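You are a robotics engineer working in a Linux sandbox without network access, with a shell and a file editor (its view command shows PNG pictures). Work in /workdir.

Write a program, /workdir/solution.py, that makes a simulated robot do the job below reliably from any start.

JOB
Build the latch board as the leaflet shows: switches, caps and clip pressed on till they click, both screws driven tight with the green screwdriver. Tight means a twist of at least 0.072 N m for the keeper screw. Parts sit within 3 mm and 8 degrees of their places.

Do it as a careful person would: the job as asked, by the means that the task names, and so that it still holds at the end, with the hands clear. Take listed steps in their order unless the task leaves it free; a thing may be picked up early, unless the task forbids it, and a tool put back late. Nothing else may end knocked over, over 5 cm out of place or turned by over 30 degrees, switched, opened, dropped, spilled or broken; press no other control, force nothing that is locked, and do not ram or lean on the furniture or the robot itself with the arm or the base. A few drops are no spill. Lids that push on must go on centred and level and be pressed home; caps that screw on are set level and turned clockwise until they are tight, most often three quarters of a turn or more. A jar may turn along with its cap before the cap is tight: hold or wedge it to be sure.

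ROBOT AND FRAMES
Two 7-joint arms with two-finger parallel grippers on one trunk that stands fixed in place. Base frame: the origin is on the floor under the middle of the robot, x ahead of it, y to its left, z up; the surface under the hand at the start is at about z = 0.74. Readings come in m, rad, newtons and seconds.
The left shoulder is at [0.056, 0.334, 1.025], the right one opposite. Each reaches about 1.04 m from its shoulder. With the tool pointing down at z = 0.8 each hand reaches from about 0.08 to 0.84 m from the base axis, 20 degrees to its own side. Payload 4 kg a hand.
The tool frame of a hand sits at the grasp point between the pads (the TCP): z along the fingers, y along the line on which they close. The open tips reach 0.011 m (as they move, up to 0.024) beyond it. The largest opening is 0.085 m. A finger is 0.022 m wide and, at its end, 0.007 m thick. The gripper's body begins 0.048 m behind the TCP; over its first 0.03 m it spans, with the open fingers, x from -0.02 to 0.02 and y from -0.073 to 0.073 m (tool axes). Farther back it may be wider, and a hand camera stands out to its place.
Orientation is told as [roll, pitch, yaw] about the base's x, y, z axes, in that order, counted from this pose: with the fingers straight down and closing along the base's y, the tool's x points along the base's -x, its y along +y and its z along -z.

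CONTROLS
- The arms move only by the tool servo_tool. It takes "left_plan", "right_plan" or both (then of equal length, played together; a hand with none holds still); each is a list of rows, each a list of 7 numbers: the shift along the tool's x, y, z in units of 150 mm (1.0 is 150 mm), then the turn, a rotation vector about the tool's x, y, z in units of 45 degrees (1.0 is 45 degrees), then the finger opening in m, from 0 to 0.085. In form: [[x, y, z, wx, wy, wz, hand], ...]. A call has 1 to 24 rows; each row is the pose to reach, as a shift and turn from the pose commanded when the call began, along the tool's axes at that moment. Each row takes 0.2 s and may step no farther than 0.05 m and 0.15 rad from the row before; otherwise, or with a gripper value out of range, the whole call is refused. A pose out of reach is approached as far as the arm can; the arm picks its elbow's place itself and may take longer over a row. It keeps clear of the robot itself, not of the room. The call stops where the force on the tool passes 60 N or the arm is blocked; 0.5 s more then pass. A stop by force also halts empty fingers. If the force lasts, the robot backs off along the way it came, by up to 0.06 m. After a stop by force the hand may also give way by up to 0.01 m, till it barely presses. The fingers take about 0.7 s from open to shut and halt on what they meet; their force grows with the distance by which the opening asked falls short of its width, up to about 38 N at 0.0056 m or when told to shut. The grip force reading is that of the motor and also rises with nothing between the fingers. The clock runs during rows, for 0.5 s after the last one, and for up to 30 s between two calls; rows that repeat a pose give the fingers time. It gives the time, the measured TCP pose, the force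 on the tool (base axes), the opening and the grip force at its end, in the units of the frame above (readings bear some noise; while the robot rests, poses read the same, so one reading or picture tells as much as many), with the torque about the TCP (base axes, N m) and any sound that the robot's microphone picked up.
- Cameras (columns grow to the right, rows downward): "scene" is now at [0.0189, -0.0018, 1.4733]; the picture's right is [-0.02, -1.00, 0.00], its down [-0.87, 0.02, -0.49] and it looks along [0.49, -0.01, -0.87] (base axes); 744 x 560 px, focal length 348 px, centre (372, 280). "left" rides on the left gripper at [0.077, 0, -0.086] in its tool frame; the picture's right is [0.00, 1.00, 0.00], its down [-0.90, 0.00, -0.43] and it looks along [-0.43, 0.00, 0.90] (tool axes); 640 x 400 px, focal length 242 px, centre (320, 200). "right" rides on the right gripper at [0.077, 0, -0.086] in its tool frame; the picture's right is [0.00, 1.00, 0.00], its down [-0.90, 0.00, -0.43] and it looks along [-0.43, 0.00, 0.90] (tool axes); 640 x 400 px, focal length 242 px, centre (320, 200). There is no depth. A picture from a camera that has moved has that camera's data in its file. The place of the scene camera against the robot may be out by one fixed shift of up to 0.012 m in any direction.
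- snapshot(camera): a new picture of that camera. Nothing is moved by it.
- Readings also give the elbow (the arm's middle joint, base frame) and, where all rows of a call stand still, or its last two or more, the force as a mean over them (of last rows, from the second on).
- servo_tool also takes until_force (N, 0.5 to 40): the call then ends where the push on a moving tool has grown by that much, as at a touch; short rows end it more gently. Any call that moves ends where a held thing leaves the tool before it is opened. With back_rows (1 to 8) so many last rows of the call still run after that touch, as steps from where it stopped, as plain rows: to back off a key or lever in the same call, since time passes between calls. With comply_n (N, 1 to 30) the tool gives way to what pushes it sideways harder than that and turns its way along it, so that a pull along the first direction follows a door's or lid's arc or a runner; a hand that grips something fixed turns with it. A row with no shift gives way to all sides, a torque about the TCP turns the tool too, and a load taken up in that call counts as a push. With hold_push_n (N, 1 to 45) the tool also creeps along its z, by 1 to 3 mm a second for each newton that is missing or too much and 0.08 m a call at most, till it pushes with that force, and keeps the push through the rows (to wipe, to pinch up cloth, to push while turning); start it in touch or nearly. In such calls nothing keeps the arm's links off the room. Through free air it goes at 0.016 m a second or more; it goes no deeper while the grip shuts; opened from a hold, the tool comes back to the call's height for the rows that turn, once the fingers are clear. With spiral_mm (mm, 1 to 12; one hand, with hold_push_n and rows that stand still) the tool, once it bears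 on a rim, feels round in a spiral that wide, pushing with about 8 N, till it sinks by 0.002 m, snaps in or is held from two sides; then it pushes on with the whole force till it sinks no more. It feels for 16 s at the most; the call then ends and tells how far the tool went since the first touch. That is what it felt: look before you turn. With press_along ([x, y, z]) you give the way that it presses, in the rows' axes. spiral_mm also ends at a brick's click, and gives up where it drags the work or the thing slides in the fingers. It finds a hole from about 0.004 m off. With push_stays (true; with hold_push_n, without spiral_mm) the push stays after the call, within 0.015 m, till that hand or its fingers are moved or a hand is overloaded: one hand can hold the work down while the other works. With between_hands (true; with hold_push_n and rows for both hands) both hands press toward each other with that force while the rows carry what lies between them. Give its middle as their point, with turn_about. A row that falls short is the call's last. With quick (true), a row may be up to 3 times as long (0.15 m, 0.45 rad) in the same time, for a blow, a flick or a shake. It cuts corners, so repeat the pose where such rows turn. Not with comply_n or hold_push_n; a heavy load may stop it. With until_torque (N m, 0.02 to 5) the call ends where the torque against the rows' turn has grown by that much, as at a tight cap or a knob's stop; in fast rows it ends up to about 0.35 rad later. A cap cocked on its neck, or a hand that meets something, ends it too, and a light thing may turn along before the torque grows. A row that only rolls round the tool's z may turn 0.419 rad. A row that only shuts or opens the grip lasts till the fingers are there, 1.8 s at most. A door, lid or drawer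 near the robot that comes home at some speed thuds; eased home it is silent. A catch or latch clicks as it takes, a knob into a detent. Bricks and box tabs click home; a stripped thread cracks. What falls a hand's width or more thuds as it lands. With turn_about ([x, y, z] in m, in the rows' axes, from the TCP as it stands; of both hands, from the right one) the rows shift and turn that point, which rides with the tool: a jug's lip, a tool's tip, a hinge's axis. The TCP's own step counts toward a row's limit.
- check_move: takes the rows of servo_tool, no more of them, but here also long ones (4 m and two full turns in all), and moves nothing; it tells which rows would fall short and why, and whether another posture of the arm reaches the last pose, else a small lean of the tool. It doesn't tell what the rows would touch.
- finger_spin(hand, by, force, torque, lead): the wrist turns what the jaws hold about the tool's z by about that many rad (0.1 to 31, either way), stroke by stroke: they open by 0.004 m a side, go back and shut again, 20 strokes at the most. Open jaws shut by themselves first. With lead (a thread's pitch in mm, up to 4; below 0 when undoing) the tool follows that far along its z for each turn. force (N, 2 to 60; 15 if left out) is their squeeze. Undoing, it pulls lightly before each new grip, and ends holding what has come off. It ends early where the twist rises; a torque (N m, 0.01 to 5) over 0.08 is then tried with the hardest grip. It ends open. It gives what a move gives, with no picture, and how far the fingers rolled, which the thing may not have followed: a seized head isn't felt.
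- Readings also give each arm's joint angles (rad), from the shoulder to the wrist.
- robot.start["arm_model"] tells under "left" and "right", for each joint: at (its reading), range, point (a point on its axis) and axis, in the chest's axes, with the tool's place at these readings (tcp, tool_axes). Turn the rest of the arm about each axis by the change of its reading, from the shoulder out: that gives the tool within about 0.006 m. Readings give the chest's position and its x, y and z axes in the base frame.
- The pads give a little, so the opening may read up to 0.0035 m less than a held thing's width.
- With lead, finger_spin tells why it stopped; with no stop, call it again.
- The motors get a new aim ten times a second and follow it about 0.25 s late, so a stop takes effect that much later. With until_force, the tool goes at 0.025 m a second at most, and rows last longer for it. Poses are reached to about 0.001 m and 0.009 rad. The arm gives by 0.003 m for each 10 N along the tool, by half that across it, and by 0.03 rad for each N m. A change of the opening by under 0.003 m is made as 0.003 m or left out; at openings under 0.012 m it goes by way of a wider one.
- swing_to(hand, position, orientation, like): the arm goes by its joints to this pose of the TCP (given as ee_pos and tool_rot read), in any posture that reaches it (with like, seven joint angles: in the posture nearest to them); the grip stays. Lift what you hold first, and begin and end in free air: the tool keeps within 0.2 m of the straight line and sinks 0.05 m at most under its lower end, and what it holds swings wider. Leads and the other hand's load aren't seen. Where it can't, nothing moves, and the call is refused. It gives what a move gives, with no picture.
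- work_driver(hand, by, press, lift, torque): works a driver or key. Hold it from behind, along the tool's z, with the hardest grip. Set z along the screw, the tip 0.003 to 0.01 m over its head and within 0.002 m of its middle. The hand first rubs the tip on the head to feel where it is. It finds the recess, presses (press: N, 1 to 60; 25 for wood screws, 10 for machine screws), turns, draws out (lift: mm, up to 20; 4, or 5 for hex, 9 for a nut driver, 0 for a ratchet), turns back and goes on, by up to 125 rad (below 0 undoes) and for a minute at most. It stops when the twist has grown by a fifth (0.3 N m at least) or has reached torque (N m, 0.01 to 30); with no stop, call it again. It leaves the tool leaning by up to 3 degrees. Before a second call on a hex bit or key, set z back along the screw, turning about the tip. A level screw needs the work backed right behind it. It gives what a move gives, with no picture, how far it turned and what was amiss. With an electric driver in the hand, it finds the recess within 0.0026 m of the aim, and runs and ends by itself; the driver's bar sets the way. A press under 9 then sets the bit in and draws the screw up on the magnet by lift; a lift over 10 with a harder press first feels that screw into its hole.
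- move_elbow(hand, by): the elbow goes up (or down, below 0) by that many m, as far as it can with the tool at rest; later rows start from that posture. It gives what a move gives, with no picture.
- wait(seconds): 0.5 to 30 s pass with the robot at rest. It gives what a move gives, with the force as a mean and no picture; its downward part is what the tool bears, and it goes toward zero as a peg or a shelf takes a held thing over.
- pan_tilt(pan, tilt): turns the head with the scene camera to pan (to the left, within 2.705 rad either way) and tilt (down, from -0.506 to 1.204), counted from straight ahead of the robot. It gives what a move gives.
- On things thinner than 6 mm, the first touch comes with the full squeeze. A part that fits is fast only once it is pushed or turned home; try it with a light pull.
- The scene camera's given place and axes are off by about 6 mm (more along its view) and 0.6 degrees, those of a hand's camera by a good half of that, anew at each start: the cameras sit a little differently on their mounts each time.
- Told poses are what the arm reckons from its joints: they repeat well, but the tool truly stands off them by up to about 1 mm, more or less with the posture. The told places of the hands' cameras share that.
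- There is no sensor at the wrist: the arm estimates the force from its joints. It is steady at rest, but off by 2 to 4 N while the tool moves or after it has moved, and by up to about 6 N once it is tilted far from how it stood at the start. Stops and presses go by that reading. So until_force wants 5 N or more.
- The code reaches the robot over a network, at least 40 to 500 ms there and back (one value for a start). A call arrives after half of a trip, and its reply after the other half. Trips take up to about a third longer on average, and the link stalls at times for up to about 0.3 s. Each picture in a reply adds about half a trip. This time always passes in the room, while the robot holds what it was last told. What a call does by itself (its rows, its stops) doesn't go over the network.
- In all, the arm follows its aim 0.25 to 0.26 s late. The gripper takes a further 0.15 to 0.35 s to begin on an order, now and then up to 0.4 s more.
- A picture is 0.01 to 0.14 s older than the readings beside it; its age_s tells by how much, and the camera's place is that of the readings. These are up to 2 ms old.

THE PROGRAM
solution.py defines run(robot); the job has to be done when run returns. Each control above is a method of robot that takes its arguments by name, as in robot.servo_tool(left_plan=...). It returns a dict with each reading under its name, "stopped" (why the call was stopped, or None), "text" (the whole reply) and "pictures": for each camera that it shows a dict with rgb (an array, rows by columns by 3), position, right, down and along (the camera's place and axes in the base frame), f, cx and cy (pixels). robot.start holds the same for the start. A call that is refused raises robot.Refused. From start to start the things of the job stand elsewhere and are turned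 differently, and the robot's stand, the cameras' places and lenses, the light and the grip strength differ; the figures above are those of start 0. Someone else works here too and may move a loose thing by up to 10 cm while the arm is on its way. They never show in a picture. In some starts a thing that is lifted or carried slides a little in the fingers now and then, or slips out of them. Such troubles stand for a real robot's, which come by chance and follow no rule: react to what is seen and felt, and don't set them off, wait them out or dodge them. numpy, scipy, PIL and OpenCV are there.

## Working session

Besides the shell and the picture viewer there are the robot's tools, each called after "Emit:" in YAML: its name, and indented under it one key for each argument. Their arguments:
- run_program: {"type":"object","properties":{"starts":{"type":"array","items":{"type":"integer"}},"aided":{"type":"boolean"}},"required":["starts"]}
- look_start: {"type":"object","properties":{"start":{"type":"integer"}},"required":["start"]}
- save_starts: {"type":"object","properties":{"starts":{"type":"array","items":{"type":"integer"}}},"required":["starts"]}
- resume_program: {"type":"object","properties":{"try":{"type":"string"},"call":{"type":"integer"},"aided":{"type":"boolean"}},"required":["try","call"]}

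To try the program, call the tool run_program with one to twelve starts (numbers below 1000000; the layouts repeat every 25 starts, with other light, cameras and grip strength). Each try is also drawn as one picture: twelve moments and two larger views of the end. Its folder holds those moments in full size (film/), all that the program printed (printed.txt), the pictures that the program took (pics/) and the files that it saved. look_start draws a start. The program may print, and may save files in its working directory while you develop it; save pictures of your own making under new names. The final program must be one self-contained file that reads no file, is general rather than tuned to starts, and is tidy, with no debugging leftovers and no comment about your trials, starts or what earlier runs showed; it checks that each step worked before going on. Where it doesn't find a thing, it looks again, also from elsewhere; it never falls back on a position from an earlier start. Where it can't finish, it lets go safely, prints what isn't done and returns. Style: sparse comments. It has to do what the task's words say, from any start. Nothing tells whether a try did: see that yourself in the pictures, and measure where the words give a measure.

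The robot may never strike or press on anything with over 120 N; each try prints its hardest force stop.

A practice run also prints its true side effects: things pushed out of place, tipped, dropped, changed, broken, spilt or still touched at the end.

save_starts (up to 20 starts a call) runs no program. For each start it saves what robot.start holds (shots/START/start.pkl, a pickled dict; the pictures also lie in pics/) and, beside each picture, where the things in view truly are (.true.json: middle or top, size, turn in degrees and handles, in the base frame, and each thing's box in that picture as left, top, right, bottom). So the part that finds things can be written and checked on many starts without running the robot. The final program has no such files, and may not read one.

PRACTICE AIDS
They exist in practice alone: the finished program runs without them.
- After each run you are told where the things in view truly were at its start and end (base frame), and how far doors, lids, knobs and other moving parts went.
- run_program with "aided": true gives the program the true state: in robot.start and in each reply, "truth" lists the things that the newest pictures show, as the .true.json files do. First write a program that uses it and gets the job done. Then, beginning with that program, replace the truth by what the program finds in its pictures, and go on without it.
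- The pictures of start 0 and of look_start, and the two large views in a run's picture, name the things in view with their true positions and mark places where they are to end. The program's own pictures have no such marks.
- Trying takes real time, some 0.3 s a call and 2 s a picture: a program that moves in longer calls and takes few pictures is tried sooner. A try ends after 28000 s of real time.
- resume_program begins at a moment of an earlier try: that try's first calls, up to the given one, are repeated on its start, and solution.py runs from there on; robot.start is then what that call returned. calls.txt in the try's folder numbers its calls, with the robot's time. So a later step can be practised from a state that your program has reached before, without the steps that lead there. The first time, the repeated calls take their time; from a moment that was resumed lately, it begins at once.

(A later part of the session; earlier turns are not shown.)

```bash
cd /workdir && cat src/70_hands.py
```

```text
# ---------------------------------------------------------------- going about the bench

SAFE = 0.79
SURVEY_HEIGHT = 0.904
PATIENCE = 3000
SLIDES = [(3, 0, 0), (-3, 0, 0), (0, 0, 3), (0, 0, -3), (3, 0, 3), (-3, 0, -3)]


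class Hands:
    """Moves the two arms over the bench, one at a time, and finds, takes and lays down loose parts."""

    def __init__(self, robot):
        self.link, self.bench = Link(robot), Bench()
        scene = View(self.link.call("snapshot", camera="scene")["pictures"]["scene"])
        self.arms = [Arm(self.link, name, scene) for name in ("left", "right")]
        self.tumbled, self.surveys, self.fumbles, self.pending = set(), 0, 0, None
        self.unsettled = False

    def other(self, arm):
        return self.arms[arm is self.arms[0]]

    def way(self, arm, goal, opening):
        """The easiest way up, across and down to a pose."""
        relief = self.bench.relief() if self.bench.board is not None else None
        load = apply(arm.load.T, arm.load.kind.shape.points[::5]) if arm.load else np.zeros((0, 3))
        body = np.vstack([gripper(opening).corners, load])

        def lifted(T):
            return shifted(T, EZ * max(0, SAFE - apply(T, body)[:, 2].min()))

        def cost(poses):
            strain = np.maximum(arm.strain(np.array(poses)) - max(0.8, *arm.strain(np.array([start, end]))), 0).max()
            room = min(relief.room(T, opening, load) for T in poses) if relief else 1
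            return len(poses) + 200 * strain + 20000 * max(0.006 - room, 0)
        start, end = lifted(arm.T), lifted(goal)
        poses = [lifted(T) for T in arm.route(start, end, arm.twist)]
        if cost(poses) > len(poses) + 10:
            middle = np.clip((start[:3, 3] + end[:3, 3]) / 2, [0.42, -0.3, 0.84], [0.55, 0.3, 1])
            stops = [pose(middle + [0, y * arm.side, 0], facing(yaw * DEG)) for y in (0, 0.1) for yaw in range(0, 360, 45)]
            poses = min([poses] + [[lifted(T) for T in arm.route(start, stop, arm.twist) + arm.route(stop, end)] for stop in stops],
                        key=cost)
        stops = [arm.T, start] + poses + [end, goal, goal]
        return [T for A, B in zip(stops, stops[1:]) for T in line(A, B, 0.046, 0.146)]

    def travel(self, arm, goal, grip=None, alone=True, within=0.004):
        if alone:
            self.park(self.other(arm))
        if not arm.load and grip is not None and abs(grip - arm.grip) > 0.003 and arm.T[2, 3] < SAFE:
            arm.rise(SAFE - arm.T[2, 3])
        for attempt in range(2):
            if attempt or arm.tangled:
                self.regroup(arm)
            reply = arm.play(self.way(arm, goal, arm.opening if grip is None else max(grip, arm.opening)), grip)
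            if arm.is_at(goal, within):
                return
        raise Trouble(f"the {arm.name} hand did not arrive: {reply['stopped'] or 'out of reach'}")

    def regroup(self, arm):
        """Swings an arm into its usual posture."""
        x, y, z = arm.T[:3, 3]
        arm.through(pose([min(x, 0.7), y, max(z, 0.85)], arm.T[:3, :3]))
        for stop, end in itertools.product(([min(x, 0.55), y, 0.95], [0.55, 0.3 * arm.side, 1.05]), (0.48, 0.62)):
            arm.through(pose(stop, arm.T[:3, :3]))
            with contextlib.suppress(Refusal):
                return self.link.call("swing_to", hand=arm.name, position=[end, 0.3 * arm.side, 1.02], orientation=[0, 0, 0],
                                      like=ELBOW_UP)

    def park(self, arm):
        place = np.array([0.33, 0.45 * arm.side, 0.95])
        if dist(arm.T[:3, 3], place) > 0.03:
            self.travel(arm, pose(place, facing(60 * DEG * arm.side)), alone=False, within=0.03)

    def look(self, arm):
        return classify(arm.look(), arm.mat)

    def survey(self):
        """Looks the whole table over, from other places each time."""
        views, shift, yaw = [], (0, 0.05, -0.04)[self.surveys % 3], (0, 90, -60)[self.surveys % 3] * DEG
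        self.surveys += 1
        for arm in self.arms:
            own = []
            for x, y in ((0.41, 0.36), (0.56, 0.36), (0.70, 0.36), (0.70, 0.12), (0.56, 0.12), (0.41, 0.12)):
                R = rot(EY * -8 * DEG * (x > 0.6)) @ facing(yaw * arm.side)
                place = [min(x - 0.06 * (1 - np.cos(yaw)), 0.7), (y + shift - 0.05 * np.sin(yaw)) * arm.side, SURVEY_HEIGHT]
                self.travel(arm, pose(place, R), WIDE, within=0.04)
                if arm.mount is CAMERA:
                    arm.calibrate(0.75 - 0.08 * self.surveys)
                own.append(arm.look())
            arm.mat = np.median([mat_colour(view) for view in own], 0)
            views += [classify(view, arm.mat) for view in own]
        self.bench.chart(views, self.tumbled)

    def inspect(self, place, distance, avoid=(), slant=0.13):
        """A view of a place from this far off, facing another way than the views to avoid."""
        relief, options = self.bench.relief(), []
        for arm, yaw, pitch in itertools.product(self.arms, range(0, 360, 30), (0, -15, 15, -30, 30, -45)):
            R = facing(yaw * DEG, pitch * DEG)
            T = pose(place - R @ [CAMERA[0, 3] - slant * distance, 0, CAMERA[2, 3] + distance], R)
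            if arm.strain(T) < 0.9:
                alike = sum(max((T @ CAMERA)[:3, 0] @ view.T[:3, 0], 0) ** 2 for view in avoid)
                options.append(((pitch / 25) ** 2 + arm.strain(T) + np.linalg.norm(T - arm.T) * 0.4 + 4 * alike, arm, T))
        for _, arm, T in sorted(options, key=lambda o: o[0]):
            if relief.room(T, WIDE) > 0.012:
                self.travel(arm, T, WIDE, within=0.02)
                return self.look(arm)
        raise Trouble("a place could not be looked at")

    def on_board(self, but=None, board=None):
        board = self.bench.board if board is None else board
        return [(shape, board @ local) for shape, local in self.bench.seated if local is not but]

    def measure_board(self, views, about, others=()):
        """Follows the board, which lies loose in its fixture. Gives the share of its edges that were found."""
        board, fits = self.bench.board, []
        for start in [board @ at(x, y) for x, y in ((0, 0), (2, 0), (-2, 0), (0, 2), (0, -2))] + [self.bench.fixture @ BED]:
            if not fits or fits[0][1] < 0.45:
                T, found = fit(BOARD, start, views, slack([1.5, 1.5, 0.3], [0.02, 0.02, 0.5]),
                               others=list(others) + self.on_board(), about=about)
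                fits.append((T, found - 0.05 * bool(fits)))
        T, found = max(fits, key=lambda f: f[1])
        if found > 0.3:
            self.bench.board = T
        self.unsettled |= found < 0.43
        return found

    def require_board(self, views, about, others=()):
        if self.measure_board(views, about, others) <= 0.3:
            raise Trouble("the board does not show where it should lie")

    def note(self, view, kind, near=None, within=1.0):
        kinds = SHINY if kind in SHINY else (kind,)
        self.bench.take_in([p for k in kinds for p in self.bench.spot(view, k, near, within, k in self.tumbled)])

    def known(self, kind):
        return [part for part in self.bench.loose if part.kind is kind]

    def search(self, kind, place, distances):
        """Looks round a place till one more part of this kind is known; tells whether it came to that."""
        count, views = len(self.known(kind)), []
        for distance in distances:
            with contextlib.suppress(Trouble):
                views.append(self.inspect(place, distance, views))
                self.note(views[-1], kind)
            if len(self.known(kind)) > count:
                return True
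        return False

    def find(self, kind, near):
        """The loose parts of this kind, the surest and nearest to a place first. If none is known, it is searched for."""
        for afresh in (False, True):
            if afresh and not self.known(kind):
                self.survey()
            for place in self.bench.unexplained(kind)[:4]:
                if not self.known(kind):
                    self.search(kind, place, (0.16 + kind.radius,) * 2)
        if not self.known(kind):
            self.fish(kind, self.bench.board[:3, 3])
        if not self.known(kind):
            raise Trouble(f"no {kind.name} was found")
        return sorted(self.known(kind), key=lambda part: dist(part.place, near) + 10 * max(0.76 - part.score, 0))

    def lose(self, part):
        """Gives up where a part was thought to lie, and looks for it nearby."""
        self.bench.loose = [p for p in self.bench.loose if p is not part]
        self.search(part.kind, part.place, (0.26, 0.2, 0.26))

    def approach(self, part, transfer, trust):
        """Looks at the part from just before the grasp; gives it if it lies as the plan took it to.

        trust: how much that reading is favoured over a fresh one.
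        """
        arm, relief, poses = transfer.arm, self.bench.relief(), []
        for aside in (-0.025, -0.012, 0, 0.015):
            T = transfer.tool @ pose([aside, 0, -0.04])
            up = max(0.005 - relief.room(T, transfer.opening), 0)
            poses.append((max(arm.strain(shifted(T, EZ * up)), 0.9) + 10 * up + aside, shifted(T, EZ * up)))
        self.travel(arm, min(poses, key=lambda p: p[0])[1], transfer.opening, within=0.015)
        view, kind = self.look(arm), part.kind
        self.bench.loose.remove(part)
        others = len(self.known(kind))
        self.note(view, kind, part.place, 0.13)
        seen = [p for p in self.bench.loose if p.kind is kind and dist(p.place, part.place) < 0.025]
        tracked = faced(view, track(view, part)) if kind in self.tumbled else track(view, part)
        rivals = [p for p in self.bench.loose if p.kind in SHINY and self.bench.clash(p, tracked)] if kind in SHINY else []
        if tracked.score > max([CREDIBLE] + [p.score - trust for p in seen + rivals]):
            self.bench.take_in([tracked])
            seen = [tracked]
        if len(self.known(kind)) == others and not seen:
            self.bench.failed.append(transfer.tool)
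            self.lose(part)
        if not seen:
            return None
        seen = min(seen, key=lambda p: dist(p.place, part.place))
        seen.T, planned = lengthwise(view, kind, seen.T), transfer.tool
        transfer.start = min(turned(seen.T, seen.place, kind.rests[seen.rest][1]),
                             key=lambda T: np.linalg.norm(rotvec(inv(T) @ transfer.start)))
        if not kind.rests[seen.rest][1]:
            transfer.start = pose(transfer.start[:3, 3], (planned @ turn(EX, -transfer.roll) @ inv(transfer.G))[:3, :3])
        room = self.bench.relief(seen).room(transfer.tool, transfer.opening)
        same = dist(planned[:3, 3], transfer.tool[:3, 3]) < 0.008 and np.linalg.norm(rotvec(inv(planned) @ transfer.tool)) < 0.2
        return seen if same and seen.rest == part.rest and room > -1.5 * MM and arm.strain(transfer.tool) < 1.1 else None

    def pick(self, part, transfer):
        arm, grip, T = transfer.arm, transfer.grip, transfer.tool
        arm.through(shifted(T, EZ * max(arm.T[2, 3] - T[2, 3], 0.02)), shifted(T, EZ * 0.018), shifted(T, EZ * 0.005), rest=1)
        touched = arm.feel_down(shifted(T, -EZ * 5 * MM))
        level = apply(arm.T, gripper(arm.opening).corners)[:, 2].min() - TABLE
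        if level > apply(T, gripper(arm.opening).corners)[:, 2].min() - TABLE + 2.5 * MM:
            raise Trouble(f"the fingers met something beside the {part.kind.name}")
        level *= touched and abs(level) < 2 * MM
        arm.play([shifted(arm.T, EZ * (T[2, 3] + level - arm.T[2, 3]))] * 4, 0.0)
        if not -3.5 * MM < arm.opening - grip.width < 4 * MM:
            arm.set_grip(transfer.opening)
            raise Trouble(f"the fingers did not close on the {part.kind.name} as they should")
        self.bench.loose.remove(part)
        held = inv(arm.T) @ shifted(transfer.start, EZ * level)
        pinch, axis = apply(held, grip.point), held[:3, :3] @ grip.axis
        square = rot(np.cross(axis, EY * np.sign(axis[1])))
        arm.load = Part(part.kind, part.rest, pose(pinch * [1, 0, 1], square) @ pose(-pinch) @ held, part.score)
        arm.width = arm.opening
        arm.rise(0.05)

    def measure_hold(self, arm, view):
        """Finds the held part in the hand's own picture; tells whether it sits about as it was taken."""
        load, R = arm.load, arm.T[:3, :3]
        freedom = slack([2, 1, 1], [0.3, 1, 0.3]) if load.kind is SCREWDRIVER else slack([1, 1.5, 0.4], [0.3, 0.7, 1])
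        steps = SLIDES[:2] if load.kind is KEEPER_SCREW else SLIDES
        before, sight = load.place, unit(load.place - CAMERA[:3, 3])
        T, found = fit_from(steps, load.kind.shape, arm.T @ load.T, [view], freedom, R, R @ sight)
        load.T = inv(arm.T) @ lengthwise(view, load.kind, T)
        return abs(np.cross(load.place - before, sight)[1]) < 1.5 * MM and found > 0.18 and arm.opening > arm.width - 1.2 * MM

    def let_go(self, arm, lift=0.04, by=RELEASE):
        arm.load = None
        arm.set_grip(arm.opening + by)
        if arm.opening > arm.grip + 0.6 * MM:  # the fingers have come down on something wider
            arm.set_grip(arm.opening + RELEASE)
        arm.rise(lift)

    def lay_down(self, arm, goal, rest, release=RELEASE):
        """Lays the held part on the table, as near to this pose as its hold allows."""
        load = arm.load
        T = above_table(goal @ inv(load.T), arm.opening)
        self.travel(arm, shifted(T, EZ * 0.008))
        if arm.feel_down(shifted(T, -EZ * 4 * MM)):
            arm.rise(0.5 * MM)
        self.let_go(arm, by=release)
        self.bench.loose.append(Part(load.kind, rest, goal, load.score))

    def fish(self, kind, place, also=()):
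        """Lifts a part that lies anyhow near a place onto a free spot; tells whether it found one there."""
        for within, distance in ((0.13, 0.22), (0.02 + kind.radius, 0.14 + 0.6 * kind.radius)):
            views = []
            for _ in range(4):
                views.append(self.inspect(place, distance, views, 0.5))
            if dist(place, self.bench.board[:3, 3]) < 0.1 + within:
                self.require_board(views, self.bench.board[:3, 3], [(kind.shape, T) for T in also])
            stray = Stray(self.bench, kind, views, also)
            hull = stray.hull(place, within)
            if hull is None:
                return False
            place = hull.mean(0)
        P = stray.pose(hull)
        pinch = plan_pinch(self.bench, self.arms, kind, P)
        if pinch is None:
            raise Trouble(f"the {kind.name} lies where no grasp reaches it")
        arm, T, opening = pinch
        self.bench.failed.append(T)
        self.travel(arm, shifted(T, EZ * 0.03), opening)
        if kind in SHINY:  # round things need the fingertips as low as they go
            arm.feel_down(shifted(T, -EZ * 4 * MM), 5)
        elif arm.feel_down(T):
            arm.rise(0.5 * MM)
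        arm.play([arm.T] * 4, 0.0)
        if arm.opening < 2.5 * MM:
            arm.set_grip(opening)
            raise Trouble(f"the fingers missed the {kind.name}")
        self.bench.sweep(kind.shape, P)
        flat = kind.lying(0, *apply(P, kind.middle)[:2], np.arctan2(P[1, 0], P[0, 0]))
        flat = shifted(flat, EZ * (apply(P, kind.shape.corners)[:, 2].min() - TABLE - MM))
        arm.load, arm.width = Part(kind, 0, inv(arm.T) @ flat, 0), arm.opening
        arm.through(shifted(arm.T, EZ * 0.02), shifted(arm.T, EZ * 0.05), step=0.005)
        self.set_aside(arm)
        return True

    def retrieve(self, kind, place, also=(), tries=4):
        """Gets a part that went astray near a place back onto the table; tells whether it was found."""
        self.tumbled.add(kind)
        self.pending = functools.partial(self.retrieve, kind, place, also, tries - 1) if tries > 1 else None
        found = self.search(kind, place, (0.26, 0.2)) or self.fish(kind, place, also)
        self.pending = None
        return found

    def dislodge(self, part):
        """Fishes up a part that does not lie as it seems to."""
        self.bench.forget(part)
        if not self.fish(part.kind, part.place):
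            raise Trouble(f"the {part.kind.name} does not show where it seemed to lie")

    def shove(self, part, seats):
        """Frees a part that no planned grasp reaches."""
        stroke = plan_shove(self.bench, self.arms, part, seats)
        if stroke is None:
            return self.dislodge(part)
        arm, poses = stroke
        self.travel(arm, shifted(poses[0], EZ * 0.012), 0.0)
        if not arm.feel_down(poses[0]):
            arm.play(poses[1:] + poses[-1:], until_force=12)
        arm.through(shifted(arm.T, EZ * 0.03 - 0.1 * (poses[-1] - poses[0])[:3, 3]))
        self.lose(part)

    def take(self, kind, seats, last=None):
        """Gets a part of this kind into a hand, held so that it can go to one of the seats. Gives the transfer."""
        stuck = misses = 0
        for _ in range(14):
            parts = self.find(kind, seats[0][:3, 3])
            plans = ((part, plan(self.bench, self.arms, part, seats, last)) for part in parts)
            part, transfer = next((p for p in plans if p[1]), (parts[0], None))
            if misses > 4 or self.fumbles > 1:
                misses = self.fumbles = 0
                self.dislodge(part)
                continue
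            if transfer is None:
                stuck += 1
                remedies = {1: lambda: self.lose(part), 4: self.survey, 7: lambda: self.dislodge(part)}
                remedies.get(stuck, lambda: self.shove(part, seats))()
                continue
            try:
                part = self.approach(part, transfer, 0.06 * misses - 0.03)
                misses = misses + 1 if part is None else 0
                if part is None:
                    continue
                self.pick(part, transfer)
            except Dropped:
                raise
            except Trouble:
                self.bench.failed.append(transfer.tool)
                self.fumbles += 1
                raise
            self.fumbles = 0
            if transfer.rest == SEAT:
                return transfer
            if kind not in SHINY:
                self.measure_hold(transfer.arm, transfer.arm.look())
            self.lay_down(transfer.arm, transfer.goal, transfer.rest)
        raise Trouble(f"the {kind.name} could not be taken")

    def set_aside(self, arm):
        """Lays the held part on a free spot, and looks how it has come to lie."""
        load, spot = arm.load, self.bench.free_spot(arm.load.kind)
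        goals = [load.kind.lying(load.rest, *spot[:2], yaw * DEG) for yaw in range(0, 360, 15)]
        self.lay_down(arm, min(goals, key=lambda P: arm.strain(P @ inv(load.T))), load.rest, 0.02)
        self.tumbled.add(load.kind)
        self.lose(self.bench.loose[-1])
```

```bash
cd /workdir && cat src/40_arm.py src/62_strays.py src/60_bench.py
```

```text
# ---------------------------------------------------------------- the arms

TABLE = 0.74
UPPER_ARM, FOREARM, HAND = 0.4208, 0.3143, 0.3105
ELBOW_UP = [-0.2, 0.45, -0.75, 1.45, 0.3, 1.45, 2.55]


class Trouble(Exception):
    """A step did not work."""


class Refusal(Trouble):
    """The robot would not take a call."""


class Dropped(Trouble):
    """What the hand held has left it."""

    def __init__(self, kind, place):
        super().__init__(f"the {kind.name} slipped out")
        self.kind, self.place = kind, np.r_[place[:2], TABLE]


def facing(yaw, pitch=0.0):
    """Fingers down, then pitched toward the camera's side, then turned about the vertical."""
    return rot(EZ * yaw) @ rot(EY * pitch) @ DOWN


def angle_about(a, b, axis):
    return np.arctan2(np.sum(np.cross(a, b) * axis, -1), np.sum(a * b, -1))


def between(A, B, share):
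    return pose(A[:3, 3] + share * (B[:3, 3] - A[:3, 3]), A[:3, :3] @ rot(share * rotvec(inv(A) @ B)))


def line(A, B, step=0.04, swing=0.13):
    n = int(np.ceil(max(dist(A[:3, 3], B[:3, 3]) / step, np.linalg.norm(rotvec(inv(A) @ B)) / swing, 1)))
    return [between(A, B, (k + 1) / n) for k in range(n)]


class Link:
    """The robot, with its newest readings and the count of the snaps that it has heard, less the pops."""

    def __init__(self, robot):
        self.robot, self.readings, self.snaps, self.arms = robot, dict(robot.start), 0, []

    def call(self, control, **arguments):
        try:
            reply = getattr(self.robot, control)(**arguments)
        except self.robot.Refused as refusal:
            raise Refusal(f"{control} was refused: {refusal}")
        self.readings.update(reply)
        heard = reply["text"].partition("heard:")[2].partition("\n")[0]
        self.snaps += ("snap" in heard) - ("pop" in heard)
        for arm in self.arms:
            arm.check_load(reply)
        return reply


class Arm:
    """bound: how far to its own side the middle of its elbow or wrist may go."""

    def __init__(self, link, name, scene):
        self.link, self.name, self.side = link, name, 1 if name == "left" else -1
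        joints = link.robot.start["arm_model"][name]["point"]
        self.shoulder = np.array(joints[1]) + link.robot.start["chest position"]
        self.bound = table_end(scene, self.side) - 0.12
        self.mount, self.mat, self.grip = CAMERA, None, WIDE
        self.load, self.width = None, 0.0
        link.arms.append(self)

    def reading(self, key):
        return np.array(self.link.readings[f"{self.name}_{key}"], float)

    @property
    def T(self):
        return pose(self.reading("ee_pos"), Rotation.from_euler("xyz", self.reading("tool_rot")).as_matrix() @ DOWN)

    @property
    def opening(self):
        return float(self.reading("opening"))

    @property
    def twist(self):
        return self.side * self.reading("joint angles")[6]

    @property
    def tangled(self):
        """Whether its shoulder or its wrist is bent the other way than `posture` takes it to be."""
        joints = self.reading("joint angles")
        return abs(joints[0]) > 1.9 or abs(joints[2]) > 2.2 or joints[5] < 0.1

    @property
    def wields(self):
        """Whether it holds the screwdriver from behind."""
        return bool(self.load and self.load.kind is SCREWDRIVER and self.load.T[2, 0] > 0.9)

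    @property
    def swivel(self):
        """How far the elbow is swung outward from its highest place."""
        top, wrist = self.limbs(self.T, 0)
        u, elbow = unit(wrist), self.reading("elbow") - self.shoulder
        return -self.side * angle_about(top - u * (top @ u), elbow, u)

    def limbs(self, T, swivel):
        """The elbow and the wrist, from the shoulder, at a pose of the tool."""
        wrist = T[..., :3, 3] - HAND * T[..., :3, 2] - self.shoulder
        d, u = np.linalg.norm(wrist, axis=-1, keepdims=True), unit(wrist)
        up = unit(EZ - u * u[..., 2:])
        bulge = up * np.cos(swivel) + self.side * np.cross(up, u) * np.sin(swivel)
        part = np.clip((d * d + UPPER_ARM ** 2 - FOREARM ** 2) / (2 * d), 0, UPPER_ARM - 1e-6)
        return u * part + bulge * np.sqrt(UPPER_ARM ** 2 - part ** 2), wrist

    def posture(self, T):
        """Distance from shoulder to wrist, and the three wrist angles, with the elbow up and a little out."""
        z, (elbow, wrist) = T[..., :3, 2], self.limbs(T, 20 * DEG)
        forearm = unit(wrist - elbow)
        hinge = unit(np.cross(forearm, z))
        return (np.linalg.norm(wrist, axis=-1), angle_about(unit(np.cross(elbow, wrist)), hinge, forearm),
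                np.arccos(np.clip(np.sum(forearm * z, -1), -1, 1)), angle_about(-hinge, T[..., :3, 1], z))

    def strain(self, T):
        """How awkward a pose is: 0 is easy, and from 1 on it counts as out of reach."""
        d, roll, bend, twist = self.posture(T)
        outward = self.side * (T[..., 1, 3] - HAND * T[..., 1, 2]) - self.bound
        return np.max([(d - 0.68) / 0.042, (0.33 - d) / 0.05, (np.abs(roll) - 1.5) / 0.6, (0.7 - bend) / 0.25,
                       (bend - 1.6) / 0.3, (np.abs(twist) - 2.4) / 0.6, outward / 0.04 + 1, 0 * d], 0)

    def safe_rows(self, poses):
        """Through how many of these poses the elbow stays within bounds, however it drifts on the way."""
        swivel, last = self.swivel, self.T
        for k, T in enumerate(poses):
            swivel += 0.6 * np.linalg.norm(rotvec(inv(last) @ T)) + dist(last[:3, 3], T[:3, 3])
            if self.side * (self.shoulder + self.limbs(T, min(swivel, np.pi / 2))[0])[1] > self.bound:
                return k
            last = T
        return len(poses)

    def spare_elbow(self, poses):
        """Raises the elbow if the next poses could take it out of bounds. Gives how many of them to run now."""
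        if self.safe_rows(poses) < min(len(poses), 6) and self.swivel > 10 * DEG:
            rise = (self.shoulder + self.limbs(self.T, 0)[0] - self.reading("elbow"))[2]
            self.link.call("move_elbow", hand=self.name, by=float(rise) + 0.005)
        return min(max(self.safe_rows(poses), 2), len(poses))

    def play(self, poses, grip=None, **options):
        """Runs through the poses. Rows count from the commanded pose, for which the measured one stands in."""
        self.grip = self.grip if grip is None else float(np.clip(grip, 0, WIDE))
        start, poses, reply = self.T, list(poses), None
        while poses:
            count = 24 if options else self.spare_elbow(poses[:24])
            steps = [inv(start) @ T for T in poses[:count]]
            rows = [[*map(float, S[:3, 3] / 0.15), *map(float, rotvec(S) / (np.pi / 4)), self.grip] for S in steps]
            reply = self.servo(rows, **options)
            if reply["stopped"]:
                break
            start, poses = poses[:count][-1], poses[count:]
        return reply

    def servo(self, rows, **options):
        return self.link.call("servo_tool", **{f"{self.name}_plan": rows}, **options)

    def check_load(self, reply):
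        if self.load and (f"({self.name} hand): the held thing left" in reply["text"] or self.opening < 0.4 * self.width):
            load, self.load = self.load, None
            raise Dropped(load.kind, apply(self.T @ load.T, load.kind.middle))

    def roll(self, angle):
        angles = np.linspace(0, angle, int(np.ceil(abs(angle) / 0.4)) + 1)
        return self.servo([[0, 0, 0, 0, 0, float(a / (np.pi / 4)), self.grip] for a in [*angles, angle]])

    def through(self, *stops, grip=None, rest=0, step=0.04, **options):
        """Goes in straight lines from stop to stop."""
        poses = []
        for A, B in zip((self.T,) + stops, stops):
            poses += line(A, B, step) + [B]
        return self.play(poses[:-1] + poses[-1:] * rest, grip, **options)

    def route(self, start, goal, twist=None):
        """A straight way on which the hand rolls the way that the last joint allows."""
        za, zb = start[:3, 2], goal[:3, 2]
        tilt = unit(np.cross(za, zb)) * np.arccos(np.clip(za @ zb, -1, 1))
        roll = angle_about(rot(tilt) @ start[:3, 0], goal[:3, 0], zb)

        def way(roll, n):
            return [pose(start[:3, 3] + s * (goal[:3, 3] - start[:3, 3]), rot(s * tilt) @ start[:3, :3] @ rot(s * roll * EZ))
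                    for s in np.arange(n + 1) / n]
        twists = np.unwrap(self.posture(np.array(way(roll, 30)))[3])
        twist = twists[0] if twist is None else twist
        roll -= 2 * np.pi * np.round((twists[-1] + twist + wrap(twists[0] - twist) - twists[0]) / (2 * np.pi))
        n = max(dist(start[:3, 3], goal[:3, 3]) / 0.04, np.hypot(roll, np.linalg.norm(tilt)) / 0.14, 1)
        return way(roll, int(np.ceil(n)))[1:]

    def is_at(self, goal, within=0.004, degrees=2.5):
        return dist(self.T[:3, 3], goal[:3, 3]) < within and np.linalg.norm(rotvec(inv(self.T) @ goal)) < degrees * DEG

        return self.play([self.T] * 3, opening)

    def rise(self, by, **options):
        return self.through(shifted(self.T, EZ * by), rest=1, **options)

    def feel_down(self, to, force=6):
        """Sinks slowly toward a pose; tells whether it met something on the way."""
        return bool(self.through(to, step=2.5 * MM, rest=1, until_force=force)["stopped"])

    def push(self, force, rows=8, way=-EZ, **options):
        self.play([self.T] * rows, hold_push_n=force, press_along=[float(k) for k in way @ self.T[:3, :3]], **options)

    def push_straight(self, force):
        """The arm gives outward as it bears down, so it aims a little toward its shoulder. Then it eases off."""
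        way = unit(0.33 * unit((self.shoulder - self.T[:3, 3]) * [1, 1, 0]) - EZ)
        self.push(force, way=way)
        self.push(3, 6, way)

    def look(self):
        view = View(self.link.call("snapshot", camera=self.name)["pictures"][self.name], self.T @ self.mount)
        for solid in gripper(self.opening).solids[4:]:
            view.paint(solid, self.T, view.blind)
        view.blind = cv2.dilate(view.blind, np.ones((3, 3), np.uint8))
        return view

    def calibrate(self, least):
        """Finds where the camera sits on the hand, from the pads at several openings."""
        shots = []
        for opening in (0.055, 0.012, 0.03, WIDE):
            self.play([self.T] * 5, opening)
            picture = self.link.call("snapshot", camera=self.name)["pictures"][self.name]
            shots.append((View(picture, CAMERA), pad_lines(self.opening)))
        mount, found = fit_mount(shots)
        if found < least:
            raise Trouble(f"the {self.name} hand's pads do not show clearly")
        self.mount = mount


# ---------------------------------------------------------------- parts that lie anyhow

class Stray:
    """Looks for a part of one kind in views from all round, whatever it lies on. also: poses not to count."""

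    def __init__(self, bench, kind, views, also=()):
        self.bench, self.kind, self.views, self.relief = bench, kind, views, bench.relief(clutter=False)
        self.known = [(shape, T) for shape, T, _ in bench.mounted()]
        self.skin = np.random.default_rng(0).permutation(kind.skin)[:200]
        self.codes = [self.code(view, [(kind.shape, T) for T in also]) for view in views]

    def code(self, view, also):
        """For each pixel: OWN where the part may show, HIDDEN where known things or the robot are, else BARE."""
        kind, floors = self.kind, {BOARD.solids[0]: self.bench.board, FIXTURE.solids[0]: self.bench.fixture}
        covered, alike = np.zeros((2, *view.blind.shape), np.uint8)
        for shape, T in self.known + also + [(p.kind.shape, p.T) for p in self.bench.loose]:
            for solid in (s for s in shape.solids if s not in floors):
                view.paint(solid, T, covered)
                if shape is kind.shape or kind.tint in ("orange", "yellow") and shape in (BOARD, SWITCH):
                    view.paint(solid, T, alike)
        hidden, own = grown(covered | view.blind, 2), region(view, kind)
        rest = ~hidden
        for solid, T in floors.items():
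            whole, top = np.zeros((2, *hidden.shape), np.uint8)
            view.paint(solid, T, whole)
            view.paint(Solid(solid.rings[[1, 1]] / MM), T, top)
            whole, top = grown(whole, 3) & rest, ~grown(top == 0, 3) & rest
            if top.sum() > 200:
                own[top] = (odd_pixels(view, top) & (own | (kind.tint == "plain")))[top]
            hidden, rest = hidden | whole & ~top, rest & ~whole
        if kind is SCREWDRIVER:
            own |= view.dark & grown(own, 60) & ~hidden
        if kind.shape is SWITCH:
            hidden |= grown(own, 20) & grown(tinted(view, "orange wood yellow") & rest | tinted(view, "yellow"))
        own = grown(closed(own & ~(hidden if kind.tint == "plain" else grown(alike, 2)), 5))
        return np.where(own, OWN, HIDDEN * hidden)

    def at(self, points):
        """The codes that the views have for these points."""
        codes = np.full((len(self.views), *points.shape[:-1]), HIDDEN)
        for view, code, out in zip(self.views, self.codes, codes):
            uv = view.pixels(points)
            shown = view.shows(uv)
            out[shown] = code[tuple(np.rint(uv[shown]).astype(int).T[::-1])]
        return codes

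    def hull(self, place, within):
        """Points throughout the thing near a place that is most like the part; None if there is none."""
        step, kind = max(within / 60, MM), self.kind
        grid = np.mgrid[-within:within:step, -within:within:step, 0:0.055:step].transpose(1, 2, 3, 0) + [*place[:2], TABLE]
        free = (grid[..., 2] > self.relief.fine[self.relief.index(grid)] + MM) & ~self.bench.big[self.bench.cell(grid)]
        codes = self.at(grid)
        solid = free & np.all(codes != BARE, 0) & (np.sum(codes == OWN, 0) >= 2)
        labels, count = ndimage.label(ndimage.binary_opening(solid, np.ones((2, 2, 2))), np.ones((3, 3, 3)))
        fits = []
        for points in (grid[labels == label] for label in range(1, count + 1)):
            span = np.percentile(np.linalg.norm((points - points.mean(0))[:, :2], axis=1), 80)
            share = len(points) * step ** 3 / kind.volume
            if span < 1.2 * kind.radius + 0.002 and share > 0.25 and self.bench.ours(points.mean(0)):
                fits.append((abs(np.log(share / 2)) + 5 * dist(points.mean(0)[:2], place[:2]), points))
        return min(fits, key=lambda f: f[0])[1] if fits else None

    def agreement(self, poses):
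        """How well the part, in each of these poses, keeps within the silhouettes and rests on what is under it."""
        points = self.skin @ np.swapaxes(poses[..., :3, :3], -1, -2) + poses[..., None, :3, 3]
        sunk = points[..., 2] < self.relief.fine[self.relief.index(points)] - MM
        return (np.array([-1, 1, 1, 0.7])[self.at(points)].mean(0) - 2 * sunk - 8 * (points[..., 2] - TABLE)).mean(-1)

    def settle(self, poses):
        """The few best poses that a random search finds from these."""
        kind, chance = self.kind, np.random.default_rng(0)
        for size in np.geomspace(4, 0.5, 16):
            shifts, turns = chance.normal(size=(2, 40, 3)) * chance.random((40, 1)) * size * MM
            turns = turns * 1.3 / np.maximum([0.015, kind.radius, kind.radius], 0.015)
            steps = [pose(kind.middle + d, rot(w)) @ pose(-kind.middle) for d, w in zip(shifts, turns)]
            tried = poses[:, None] @ np.array(steps + [np.eye(4)])
            merit = self.agreement(tried)
            poses = tried[np.arange(len(poses)), merit.argmax(1)][np.argsort(-merit.max(1))[:6 if size > 1.5 else 4]]
        return poses

    def pose(self, hull):
        """The pose in which the part fills the hull, by its silhouettes and then by its edges."""
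        kind, middle, fits = self.kind, hull.mean(0), []
        axis = np.linalg.svd((hull - middle)[:, :2], full_matrices=False)[2][0]
        yaws = np.arctan2(axis[1], axis[0]) + np.arange(0, 360, 180 if kind.radius > 0.05 else 30) * DEG
        spots = [tuple(np.rint(uv[view.shows(uv)]).astype(int).T[::-1]) for view in self.views for uv in [view.pixels(hull)]]

        def judged(T):
            found, freedom = 0, slack(2, [6, 0.12 / kind.radius, 0.12 / kind.radius])
            if kind not in SHINY:
                T, found = fit(kind.shape, T, self.views, freedom, T[:3, :3], self.known)
            filled = [grown(view.cover(kind.shape, T), 2)[spot][code[spot] == OWN]
                      for view, code, spot in zip(self.views, self.codes, spots)]
            return 2 * found + self.agreement(T) + np.concatenate(filled).mean(), T
        for rest, period in kind.rests:
            starts = [pose(middle - 3 * MM * EZ, rot(EZ * yaw) @ rest[:3, :3]) @ pose(-kind.middle) for yaw in yaws]
            fits += map(judged, self.settle(np.array(starts if period else starts[:1])))
        for _ in range(0 if kind in SHINY else 2):
            T, body = max(fits, key=lambda f: f[0])[1], kind.shape.solids[0].corners.mean(0)
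            turns = [EX * a * DEG for a in (0, -60, -30, 30, 60, 180)] + [EY * np.pi, EZ * np.pi]
            fits += [judged(shifted(T @ pose(body, rot(w)) @ pose(-body), -EZ * d * MM)) for w in turns for d in (0, 3)]
        return max(fits, key=lambda f: f[0])[1]


# ---------------------------------------------------------------- the bench

CORNER, CELL, CELLS = np.array([0.24, -0.75]), 0.003, (260, 500)
CREDIBLE = 0.66


class Relief:
    """The height of whatever stands on the table, mm by mm."""

    def __init__(self, heights, things):
        self.fine = cv2.resize(heights, None, fx=CELL / MM, fy=CELL / MM, interpolation=cv2.INTER_NEAREST)
        solids = [(apply(T, solid.corners), margin) for shape, T, margin in things for solid in shape.solids]
        for corners, margin in solids:
            hull = cv2.convexHull(np.stack(self.index(corners)[::-1], 1).astype(np.int32))
            u, v, w, h = np.array(cv2.boundingRect(hull)) + [-4, -4, 8, 8]
            patch = self.fine[max(v, 0):v + h, max(u, 0):u + w]
            mask = cv2.fillConvexPoly(np.zeros(patch.shape, np.uint8), hull - [max(u, 0), max(v, 0)], 1)
            np.maximum(patch, corners[:, 2].max() * grown(mask, margin), out=patch)
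        self.coarse = cv2.dilate(self.fine, np.ones((9, 9), np.uint8)) + 2 * MM

    def index(self, points):
        index = ((points[..., :2] - CORNER + CELL / 2) / MM).astype(int)
        return tuple(np.clip(index[..., k], 0, n - 1) for k, n in enumerate(self.fine.shape))

    def room(self, T, opening, load=None):
        """How far the hand, with the points of its load, may sink from this pose."""
        ends, rest = gripper_skin(int(round(min(opening, WIDE) / MM)))
        ends, rest = apply(T, ends), apply(T, rest if load is None else np.vstack([rest, load]))
        return min((ends[:, 2] - self.fine[self.index(ends)]).min(), (rest[:, 2] - self.coarse[self.index(rest)]).min())


class Bench:
    """What is known of the table: the board, the loose and the seated parts, and what else is in the way."""

    def __init__(self):
        self.cells = np.dstack([*(np.indices(CELLS) * CELL + CORNER[:, None, None]), np.full(CELLS, TABLE)])
        self.board, self.fixture, self.tape = None, None, -1.0
        self.loose, self.seated, self.failed = [], [], []
        self.big = self.clutter = np.zeros(CELLS, bool)
        self.heights = np.full(CELLS, TABLE, np.float32)

    def cell(self, points):
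        index = np.rint((points[..., :2] - CORNER) / CELL).astype(int)
        return tuple(np.clip(index[..., k], 0, n - 1) for k, n in enumerate(CELLS))

    def footprint(self, shape, T, margin):
        mask = np.zeros(CELLS, np.uint8)
        for solid in shape.solids:
            cv2.fillConvexPoly(mask, cv2.convexHull(np.stack(self.cell(apply(T, solid.corners))[::-1], 1).astype(np.int32)), 1)
        return grown(mask, margin)

    def chart(self, views, tumbled=()):
        """Takes stock of the table from views all over it."""
        seen, bare, yellow = (np.zeros(CELLS, bool) for _ in range(3))
        for view in views:
            uv = view.pixels(self.cells)
            shown = view.shows(uv) & (np.linalg.norm(self.cells - view.eye, axis=2) < 0.45)
            u, v = np.rint(uv[shown]).astype(int).T
            seen |= shown
            bare[shown] |= ~view.taken[v, u]
            yellow[shown] |= tinted(view, "yellow")[v, u]
        taken, yellow = seen & ~bare, yellow & ~bare
        bulky = ndimage.binary_opening(ndimage.binary_fill_holes(taken & ~grown(yellow)), np.ones((17, 17)))
        if self.board is None:
            self.find_board(views, bulky)
            self.find_bounds(bulky, yellow)
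        taken &= np.abs(apply(inv(self.fixture), self.cells)[..., 0] - self.tape) > 0.014
        self.clutter, self.loose = taken & ~self.footprint(FIXTURE, self.fixture, 3) & ~grown(self.big, 2), []
        self.take_in([part for view in views for kind in KINDS for part in self.spot(view, kind, any_rest=kind in tumbled)])

    def find_bounds(self, bulky, yellow):
        """Notes the tape, the leaflet's stand and other big things."""
        local = apply(inv(self.fixture), self.cells)
        counts, edges = np.histogram(local[yellow][:, 0], np.arange(-0.8, -0.2, CELL))
        if counts.max() * CELL > 0.25:
            self.tape = float(np.mean(edges[:-1][counts > counts.max() / 2])) + CELL / 2
        behind = np.cumsum(np.maximum.accumulate(bulky & (local[..., 1] > 0.11), 0), 0)
        self.big = (bulky & ~self.footprint(FIXTURE, self.fixture, 3)) | (behind > 0)
        stand = np.minimum(2.1 * CELL * ndimage.maximum_filter(behind, 5), 0.3)
        self.heights = np.float32(TABLE + np.maximum(stand, 0.045 * (self.big & (behind == 0))))

    def find_board(self, views, bulky):
        labels, count = ndimage.label(bulky)
        fits = []
        for label in range(1, count + 1):
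            centre, size, angle = cv2.minAreaRect(self.cells[labels == label][:, :2].astype(np.float32) / MM)
            if abs(max(size) - 258) + abs(min(size) - 122) < 60:
                start = at(*centre, TABLE / MM + 10, angle + 90 * (size[0] < size[1]))
                near = sorted(views, key=lambda v: dist(v.ground(v.centre, TABLE), start[:3, 3]))[:4]
                for half in (0, np.pi):
                    T, _ = fit(FIXTURE, start @ turn(EZ, half), near, slack([4, 4, 0.1], [0.01, 0.01, 2]))
                    fits.append(fit(BOARD, T, near, slack([3, 3, 0.3], [0.02, 0.02, 1])) + (T,))
        if not any(found > 0.3 for _, found, _ in fits):
            raise Trouble("the board was not found")
        self.board, _, self.fixture = max(fits, key=lambda f: f[1])

    def spot(self, view, kind, near=None, within=1.0, any_rest=False):
        """The loose parts of this kind that a view shows on this side of the tape."""
        if not hasattr(view, "table"):
            view.table = view.ground(np.dstack(np.indices(view.blind.shape)[::-1]), TABLE)
            covers = [view.cover(shape, T) for shape, T, _ in self.mounted()]
            view.hidden = grown(np.any(covers + [self.big[self.cell(view.table)]], 0))
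        hidden = view.hidden
        if kind is KEEPER_BAR:
            hidden = hidden | (np.abs(apply(inv(self.fixture), view.table)[..., 0] - self.tape) < 0.011)
        if kind is SCREWDRIVER:
            parts = driver_sightings(view, self.big[self.cell(view.table)])
        else:
            parts = sightings(view, kind, hidden, near, within, any_rest)
        return [p for p in parts if p.score > CREDIBLE and self.ours(p.place)]

    def take_in(self, parts):
        """Notes the best reading of each thing seen, in place of what was thought to lie there."""
        kept = []
        for part in sorted(parts, key=lambda p: -p.score - p.kind.radius):
            if not any(self.clash(part, other) for other in kept):
                kept.append(part)
                self.sweep(part.kind.shape, part.T)
        self.loose = [old for old in self.loose if not any(self.clash(old, part) for part in kept)] + kept

    def sweep(self, shape, T):
        self.clutter = self.clutter & ~self.footprint(shape, T, 3)

    def forget(self, part):
        """Counts what was taken for a part as clutter."""
        self.loose.remove(part)
        self.clutter = self.clutter | self.footprint(part.kind.shape, part.T, 0)

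    @staticmethod
    def clash(a, b):
        """Whether two readings rule each other out. There is only one screwdriver."""
        if a.kind is b.kind is SCREWDRIVER:
            return True
        return dist(a.place, b.place) < (0.6 * a.kind.radius + 0.002 if a.kind is b.kind else 0.007) or any(
            q.kind.shape.depth(apply(inv(q.T), p.place)) > -MM for p, q in ((a, b), (b, a)))

    def unexplained(self, kind):
        """Where things lie that no view has made out, those nearest in size to this kind first."""
        labels, count = ndimage.label(self.clutter, np.ones((3, 3)))
        spots = [self.cells[labels == label] for label in range(1, count + 1)]
        spots = [s for s in spots if len(s) > 1 and self.ours(s.mean(0)) and 0.3 < s[0, 0] < 0.92 and s[0, 1] > -0.55]
        return [s.mean(0) for s in sorted(spots, key=lambda s: abs(np.log(dist(s.min(0), s.max(0)) / (2 * kind.radius))))]

    def ours(self, place):
        return apply(inv(self.fixture), place)[0] > self.tape - 0.035

    def mounted(self):
        return [(FIXTURE, self.fixture, 1), (BOARD, self.board, 0)] + [
            (shape, self.board @ local, 0) for shape, local in self.seated]

    def relief(self, without=None, clutter=True):
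        clutter = ndimage.binary_opening(self.clutter, np.ones((2, 2))) & clutter
        return Relief(np.maximum(self.heights, np.float32(TABLE + 0.02) * clutter),
                      self.mounted() + [(p.kind.shape, p.T, 2) for p in self.loose if p is not without])

    def free_spot(self, kind, without=None):
        """A place within easy reach of both arms with room all round it."""
        taken = self.relief(without).fine[1::3, 1::3] > TABLE + MM
        room = np.minimum(ndimage.distance_transform_edt(~taken) * CELL, kind.radius + 0.06)
        x, y = self.cells[..., 0], self.cells[..., 1]
        beyond = np.maximum(np.hypot(x - 0.056, np.abs(y) + 0.334) - 0.69, 0)
        merit = room - 0.1 * np.hypot(1.5 * (x - 0.47), y) - 2 * beyond - (x < 0.34)
        return self.cells[np.unravel_index(np.argmax(merit), CELLS)]
```

```bash
cd /workdir && ls -d runs/047* 2>/dev/null || ls | head -50; cat dev/trace.py; cat /tmp/sum.py; cat dev/ed.py
```

```text
runs/047_start112
runs/047_start113
runs/047_start114
runs/047_start115
runs/047_start116
runs/047_start117
runs/047_start118
runs/047_start119
runs/047_start120
runs/047_start121
runs/047_start122
runs/047_start123


# ---- development tracing
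import re, pickle, traceback, time as _time
np.set_printoptions(precision=1, suppress=True, linewidth=220)
_LOG = open('log.txt', 'w'); _N = [0, 0, 0.0]; _DEPTH = [0]; _JOINTS = []; _JOB = []
def log(*a):
    print(f"{_N[0]:4d} {_N[2]:6.0f} " + ' ' * _DEPTH[0], *a, file=_LOG, flush=True)
def fmt(x):
    if isinstance(x, Arm): return x.name[0].upper()
    if isinstance(x, Kind): return x.name
    if isinstance(x, Seat): return f"<{x.kind.name} {x.local[0,3]*1000:.0f},{x.local[1,3]*1000:.0f}>"
    if isinstance(x, Part): return f"<{x.kind.name} r{x.rest} {x.place[:2]*1000} yaw{np.arctan2(*(x.T@inv(x.kind.rests[x.rest][0]))[1::-1,0])/DEG:.0f} s{x.score:.2f}>"
    if isinstance(x, Transfer): return f"<T {fmt(x.arm)} w{x.grip.width*1000:.0f}/{x.opening*1000:.0f} lean{np.arccos(min(1,-x.tool[2,2]))/DEG:.0f} roll{x.roll/DEG:.0f} st{x.arm.strain(x.tool):.1f} ->{x.rest} g{apply(inv(x.G),x.grip.point)*1000}>"
    if isinstance(x, View): return f"pic{getattr(x,'n','?')}"
    if isinstance(x, np.ndarray) and x.shape == (4, 4): return f"{x[:3,3]*1000}{rotvec(x)/DEG}"
    if isinstance(x, np.ndarray) and x.shape == (3,): return f"{x*1000}"
    if isinstance(x, np.ndarray): return '..'
    if isinstance(x, (float, np.floating)): return f"{x:.3g}"
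    if isinstance(x, (tuple, list)): return '(' + ' '.join(fmt(k) for k in x[:4]) + ')'
    if isinstance(x, (Bench, Shape, Hands, dict)): return ''
    return str(x)[:60]
_call = Link.call
def _traced_call(self, control, **k):
    r = _call(self, control, **k); _N[0] += 1; _N[2] = r.get('time', _N[2])
    if control == 'snapshot': return r
    _JOINTS.append((_N[0], {a: r[a] for a in r if 'joint angles' in a or 'ee_pos' in a or 'tool_rot' in a}))
    hand = k.get('hand') or ('left' if 'left_plan' in k else 'right')
    s = [re.sub(r'; the commanded pose.*', '', l).replace('the force on the tool changed by as much as was asked', 'FORCE') for l in r['text'].split('\n') if not re.match(r'(left|right)[_ ]|chest|head pan|time|stops so far|hardest', l)]
    o = {a: b for a, b in k.items() if 'plan' not in a and a not in ('press_along', 'turn_about', 'like', 'orientation', 'position')}
    if s or o or _VERBOSE: log('.', hand[0], len(k.get(hand + '_plan', [])), o or '', np.array(r[hand + '_ee_pos']) * 1000, 'F', np.array(r[hand + '_wrist_force']), f"Mz{r[hand+'_moment'][2]:.2f} w{r[hand+'_opening']*1000:.1f}", ' | '.join(s)[:260])
    return r
Link.call = _traced_call; _VERBOSE = False
_look = Arm.look
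_VIEWS = []
def _traced_look(self):
    v = _look(self); v.n = _N[0]; _VIEWS.append(dict(n=v.n, arm=self.name, T=self.T, cam=v.T, w=self.opening, f=v.f, centre=v.centre, mat=self.mat, load=self.load and (self.load.kind.name, self.load.T), board=_JOB[0].bench.board, truth=self.link.readings.get('truth'), jpg=cv2.imencode('.png', v.rgb.astype('u1'))[1])); _true_hold(self); return v
Arm.look = _traced_look
def _wrap(owner, name, after=None, before=True):
    f = owner[name] if isinstance(owner, dict) else getattr(owner, name)
    def g(*a, **k):
        if before: log(name, *[fmt(x) for x in a])
        pre = after(a, None, None) if after else None
        _DEPTH[0] += 1
        try: r = f(*a, **k)
        except Exception as e:
            _DEPTH[0] -= 1; log('!!', name, type(e).__name__, e); raise
        _DEPTH[0] -= 1
        if after: log('=', name, after(a, r, pre or 0))
        elif r is not None or not before: log('=', name, fmt(r))
        return r
    if isinstance(owner, dict): owner[name] = g
    else: setattr(owner, name, g)
def _hold(a, r, pre):
    if pre is None: return [a[1].load.T]
    k = a[1].load.kind
    return f"{fmt(a[2])} ok {r} d{(apply(a[1].load.T,k.middle)-apply(pre[0],k.middle))*1000} r{rotvec(a[1].load.T@inv(pre[0]))/DEG}"
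def _board(a, r, pre):
    b = a[0].bench.board
    if pre is None: return [b]
    return f"{fmt(a[1])} found {fmt(r)} d{(apply(b@inv(pre[0]),a[2])-a[2])*1000} r{rotvec(b@inv(pre[0]))/DEG}"
for _n in 'install take pick lay_down insert press shove recover regroup survey inspect lose fetch_driver return_driver drive hand_over thread_bar report set_aside search withdraw finish sound bed fish retrieve dislodge align_bar seize settle_board drag'.split():
    if hasattr(Job, _n): _wrap(Job, _n)
for _n in 'approach find touch riding sunk twirl'.split(): _wrap(Job, _n, before=False)
_wrap(globals(), 'plan', before=False)
def _drv(a, r, pre):
    if pre is None: return [a[1].load.T]
    return f"found {fmt(r)} tip {apply(a[1].load.T,TIP)*1000} d{(apply(a[1].load.T,TIP)-apply(pre[0],TIP))*1000} r{rotvec(a[1].load.T@inv(pre[0]))/DEG}"
_wrap(Job, 'measure_driver', _drv, False); _wrap(Job, 'true_up', _drv, False); _wrap(Job, 'line_up', lambda a, r, pre: [0] if pre is None else f'tip {apply(a[1].load.T,TIP)*1000} head {a[0].head(a[2])*1000}', False)
def _ver(a, r, pre):
    if pre is None: return [0]
    P = a[0].bench.board @ a[2].local
    return f"{fmt(a[1])} " + ('NONE' if r is None else f"{(apply(r,a[2].kind.middle)-apply(P,a[2].kind.middle))*1000} r{rotvec(r@inv(P))/DEG}")
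_wrap(Job, 'verify', _ver, False)
_NAMES = {'clip': 'wire clip', 'cap': 'push cap', 'spring': 'spring', 'screw': 'keeper screw', 'black switch': 'black micro', 'red switch': 'red micro', 'grey switch': 'grey micro'}
def _true_hold(arm):
    if not arm.load or not arm.link.readings.get('truth'): return
    p = apply(arm.T @ arm.load.T, arm.load.kind.middle); n = _NAMES.get(arm.load.kind.name, arm.load.kind.name)
    c = [t for t in arm.link.readings['truth'] if n in t['name'] and 'centre' in t and dist(t['centre'], p) < 0.03]
    if c:
        t = min(c, key=lambda t: dist(t['centre'], p)); log('  truth in hand', (t['centre'] - p) @ arm.T[:3, :3] * 1000, 'tilt', t.get('tilt'))
_wrap(Job, 'measure_hold', _hold, False); _wrap(Job, 'measure_board', _board, False)
_wrap(Job, 'find_bar', lambda a, r, pre: [0] if pre is None else f"{fmt(a[1])} {fmt(inv(a[0].bench.board @ BAR_SEAT) @ r[0])} {r[1]:.2f}", False)
_wrap(globals(), 'plan_pinch', before=False); _wrap(globals(), 'head_lean', before=False)
_wrap(globals(), 'centre_bit', lambda a, r, pre: [0] if pre is None else f'{apply(a[1],TIP)*1000} -> {apply(r,TIP)*1000}', False)
_HULLS = []
def _hull(a, r, pre):
    if pre is None: return [0]
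    b = a[0].bench
    _HULLS.append(dict(views=[v.n for v in a[0].views], kind=a[0].kind.name, place=a[1], within=a[2], known=a[0]._also, board=b.board, fixture=b.fixture, tape=b.tape, big=b.big, heights=b.heights, seated=len(b.seated), loose=[(p.kind.name, p.rest, p.T) for p in b.loose]))
    pickle.dump(_HULLS, open('hulls.pkl', 'wb'))
    return 'NONE' if r is None else f"{len(r)} mid {r.mean(0)*1000} size {np.ptp(r,axis=0)*1000} low {r[:,2].min()*1000:.1f}"
_wrap(Stray, 'hull', _hull, False)
_sinit = Stray.__init__
def _traced_sinit(self, bench, kind, views, also=()): self._also = list(also); _sinit(self, bench, kind, views, also)
Stray.__init__ = _traced_sinit
def _spose(a, r, pre):
    if pre is None: return [0]
    k = a[0].kind; m = apply(r, k.middle); n = _NAMES.get(k.name, k.name)
    tr = [t for t in _JOB[0].link.readings.get('truth') or [] if n in t['name'] and 'centre' in t and dist(t['centre'], m) < 0.06]
    return f"{m*1000} tilt {np.arccos(np.clip(r[2,2],-1,1))/DEG:.0f} " + ' '.join(f"err {(m-t['centre'])*1000} true tilt {t.get('tilt')}" for t in tr)
_wrap(Stray, 'pose', _spose, False)
_init = Job.__init__
def _traced_init(self, robot): _init(self, robot); _JOB.append(self)
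Job.__init__ = _traced_init
_run = run
def run(robot):
    try: _run(robot)
    except Exception: log(traceback.format_exc()); print(traceback.format_exc()[-150:])
    finally: log('end'); pickle.dump(_JOINTS, open('joints.pkl', 'wb')); pickle.dump(_VIEWS, open('views.pkl', 'wb'))
import sys,re,glob
for run in sorted(glob.glob(f'runs/{sys.argv[1]}*')):
    t=open(run+'/log.txt').read(); L=t.split('\n')
    print(run[5:], 'snaps',t.count('heard: snap'),'pops',t.count('heard: pop'),'thuds',t.count('thud'),'settle',t.count('settle_board'),'drags',len(re.findall(r' drag ',t)),
      'sound',re.findall(r'= sound (\S+)',t),'bed',re.findall(r'= bed (\S+)',t))
    out=[]
    for i,l in enumerate(L):
        if re.search(r'= drive',l) or '!! drive' in l:
            j=max(k for k in range(i) if re.search(r' drive  <',L[k])); seg='\n'.join(L[j:i])
            s=re.findall(r'= sunk (\S+)',seg); tw=re.findall(r'= twirl (\w)',seg)
            out.append(f"{'!' if '!!' in l else ''}{''.join(tw)} {float(s[-1])*1000 if s else 0:.1f}")
    print('     ',' | '.join(out), ' low:',[m for m in re.findall(r'found ([\d.]+) d',t) if float(m)<0.45][:8])
def sub(p,a,b,n=1):
    p={'A':'40_arm','H':'70_hands','J':'80_job','D':'90_driver','S':'55_seeing','B':'60_bench','P':'65_plan','K':'50_kinds','M':'30_models','F':'20_fit'}.get(p,p)
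    p=p if '/' in p else f'/workdir/src/{p}.py'
    s=open(p).read(); assert s.count(a)>=1,(p,a); open(p,'w').write(s.replace(a,b) if n==0 else s.replace(a,b,n))
```

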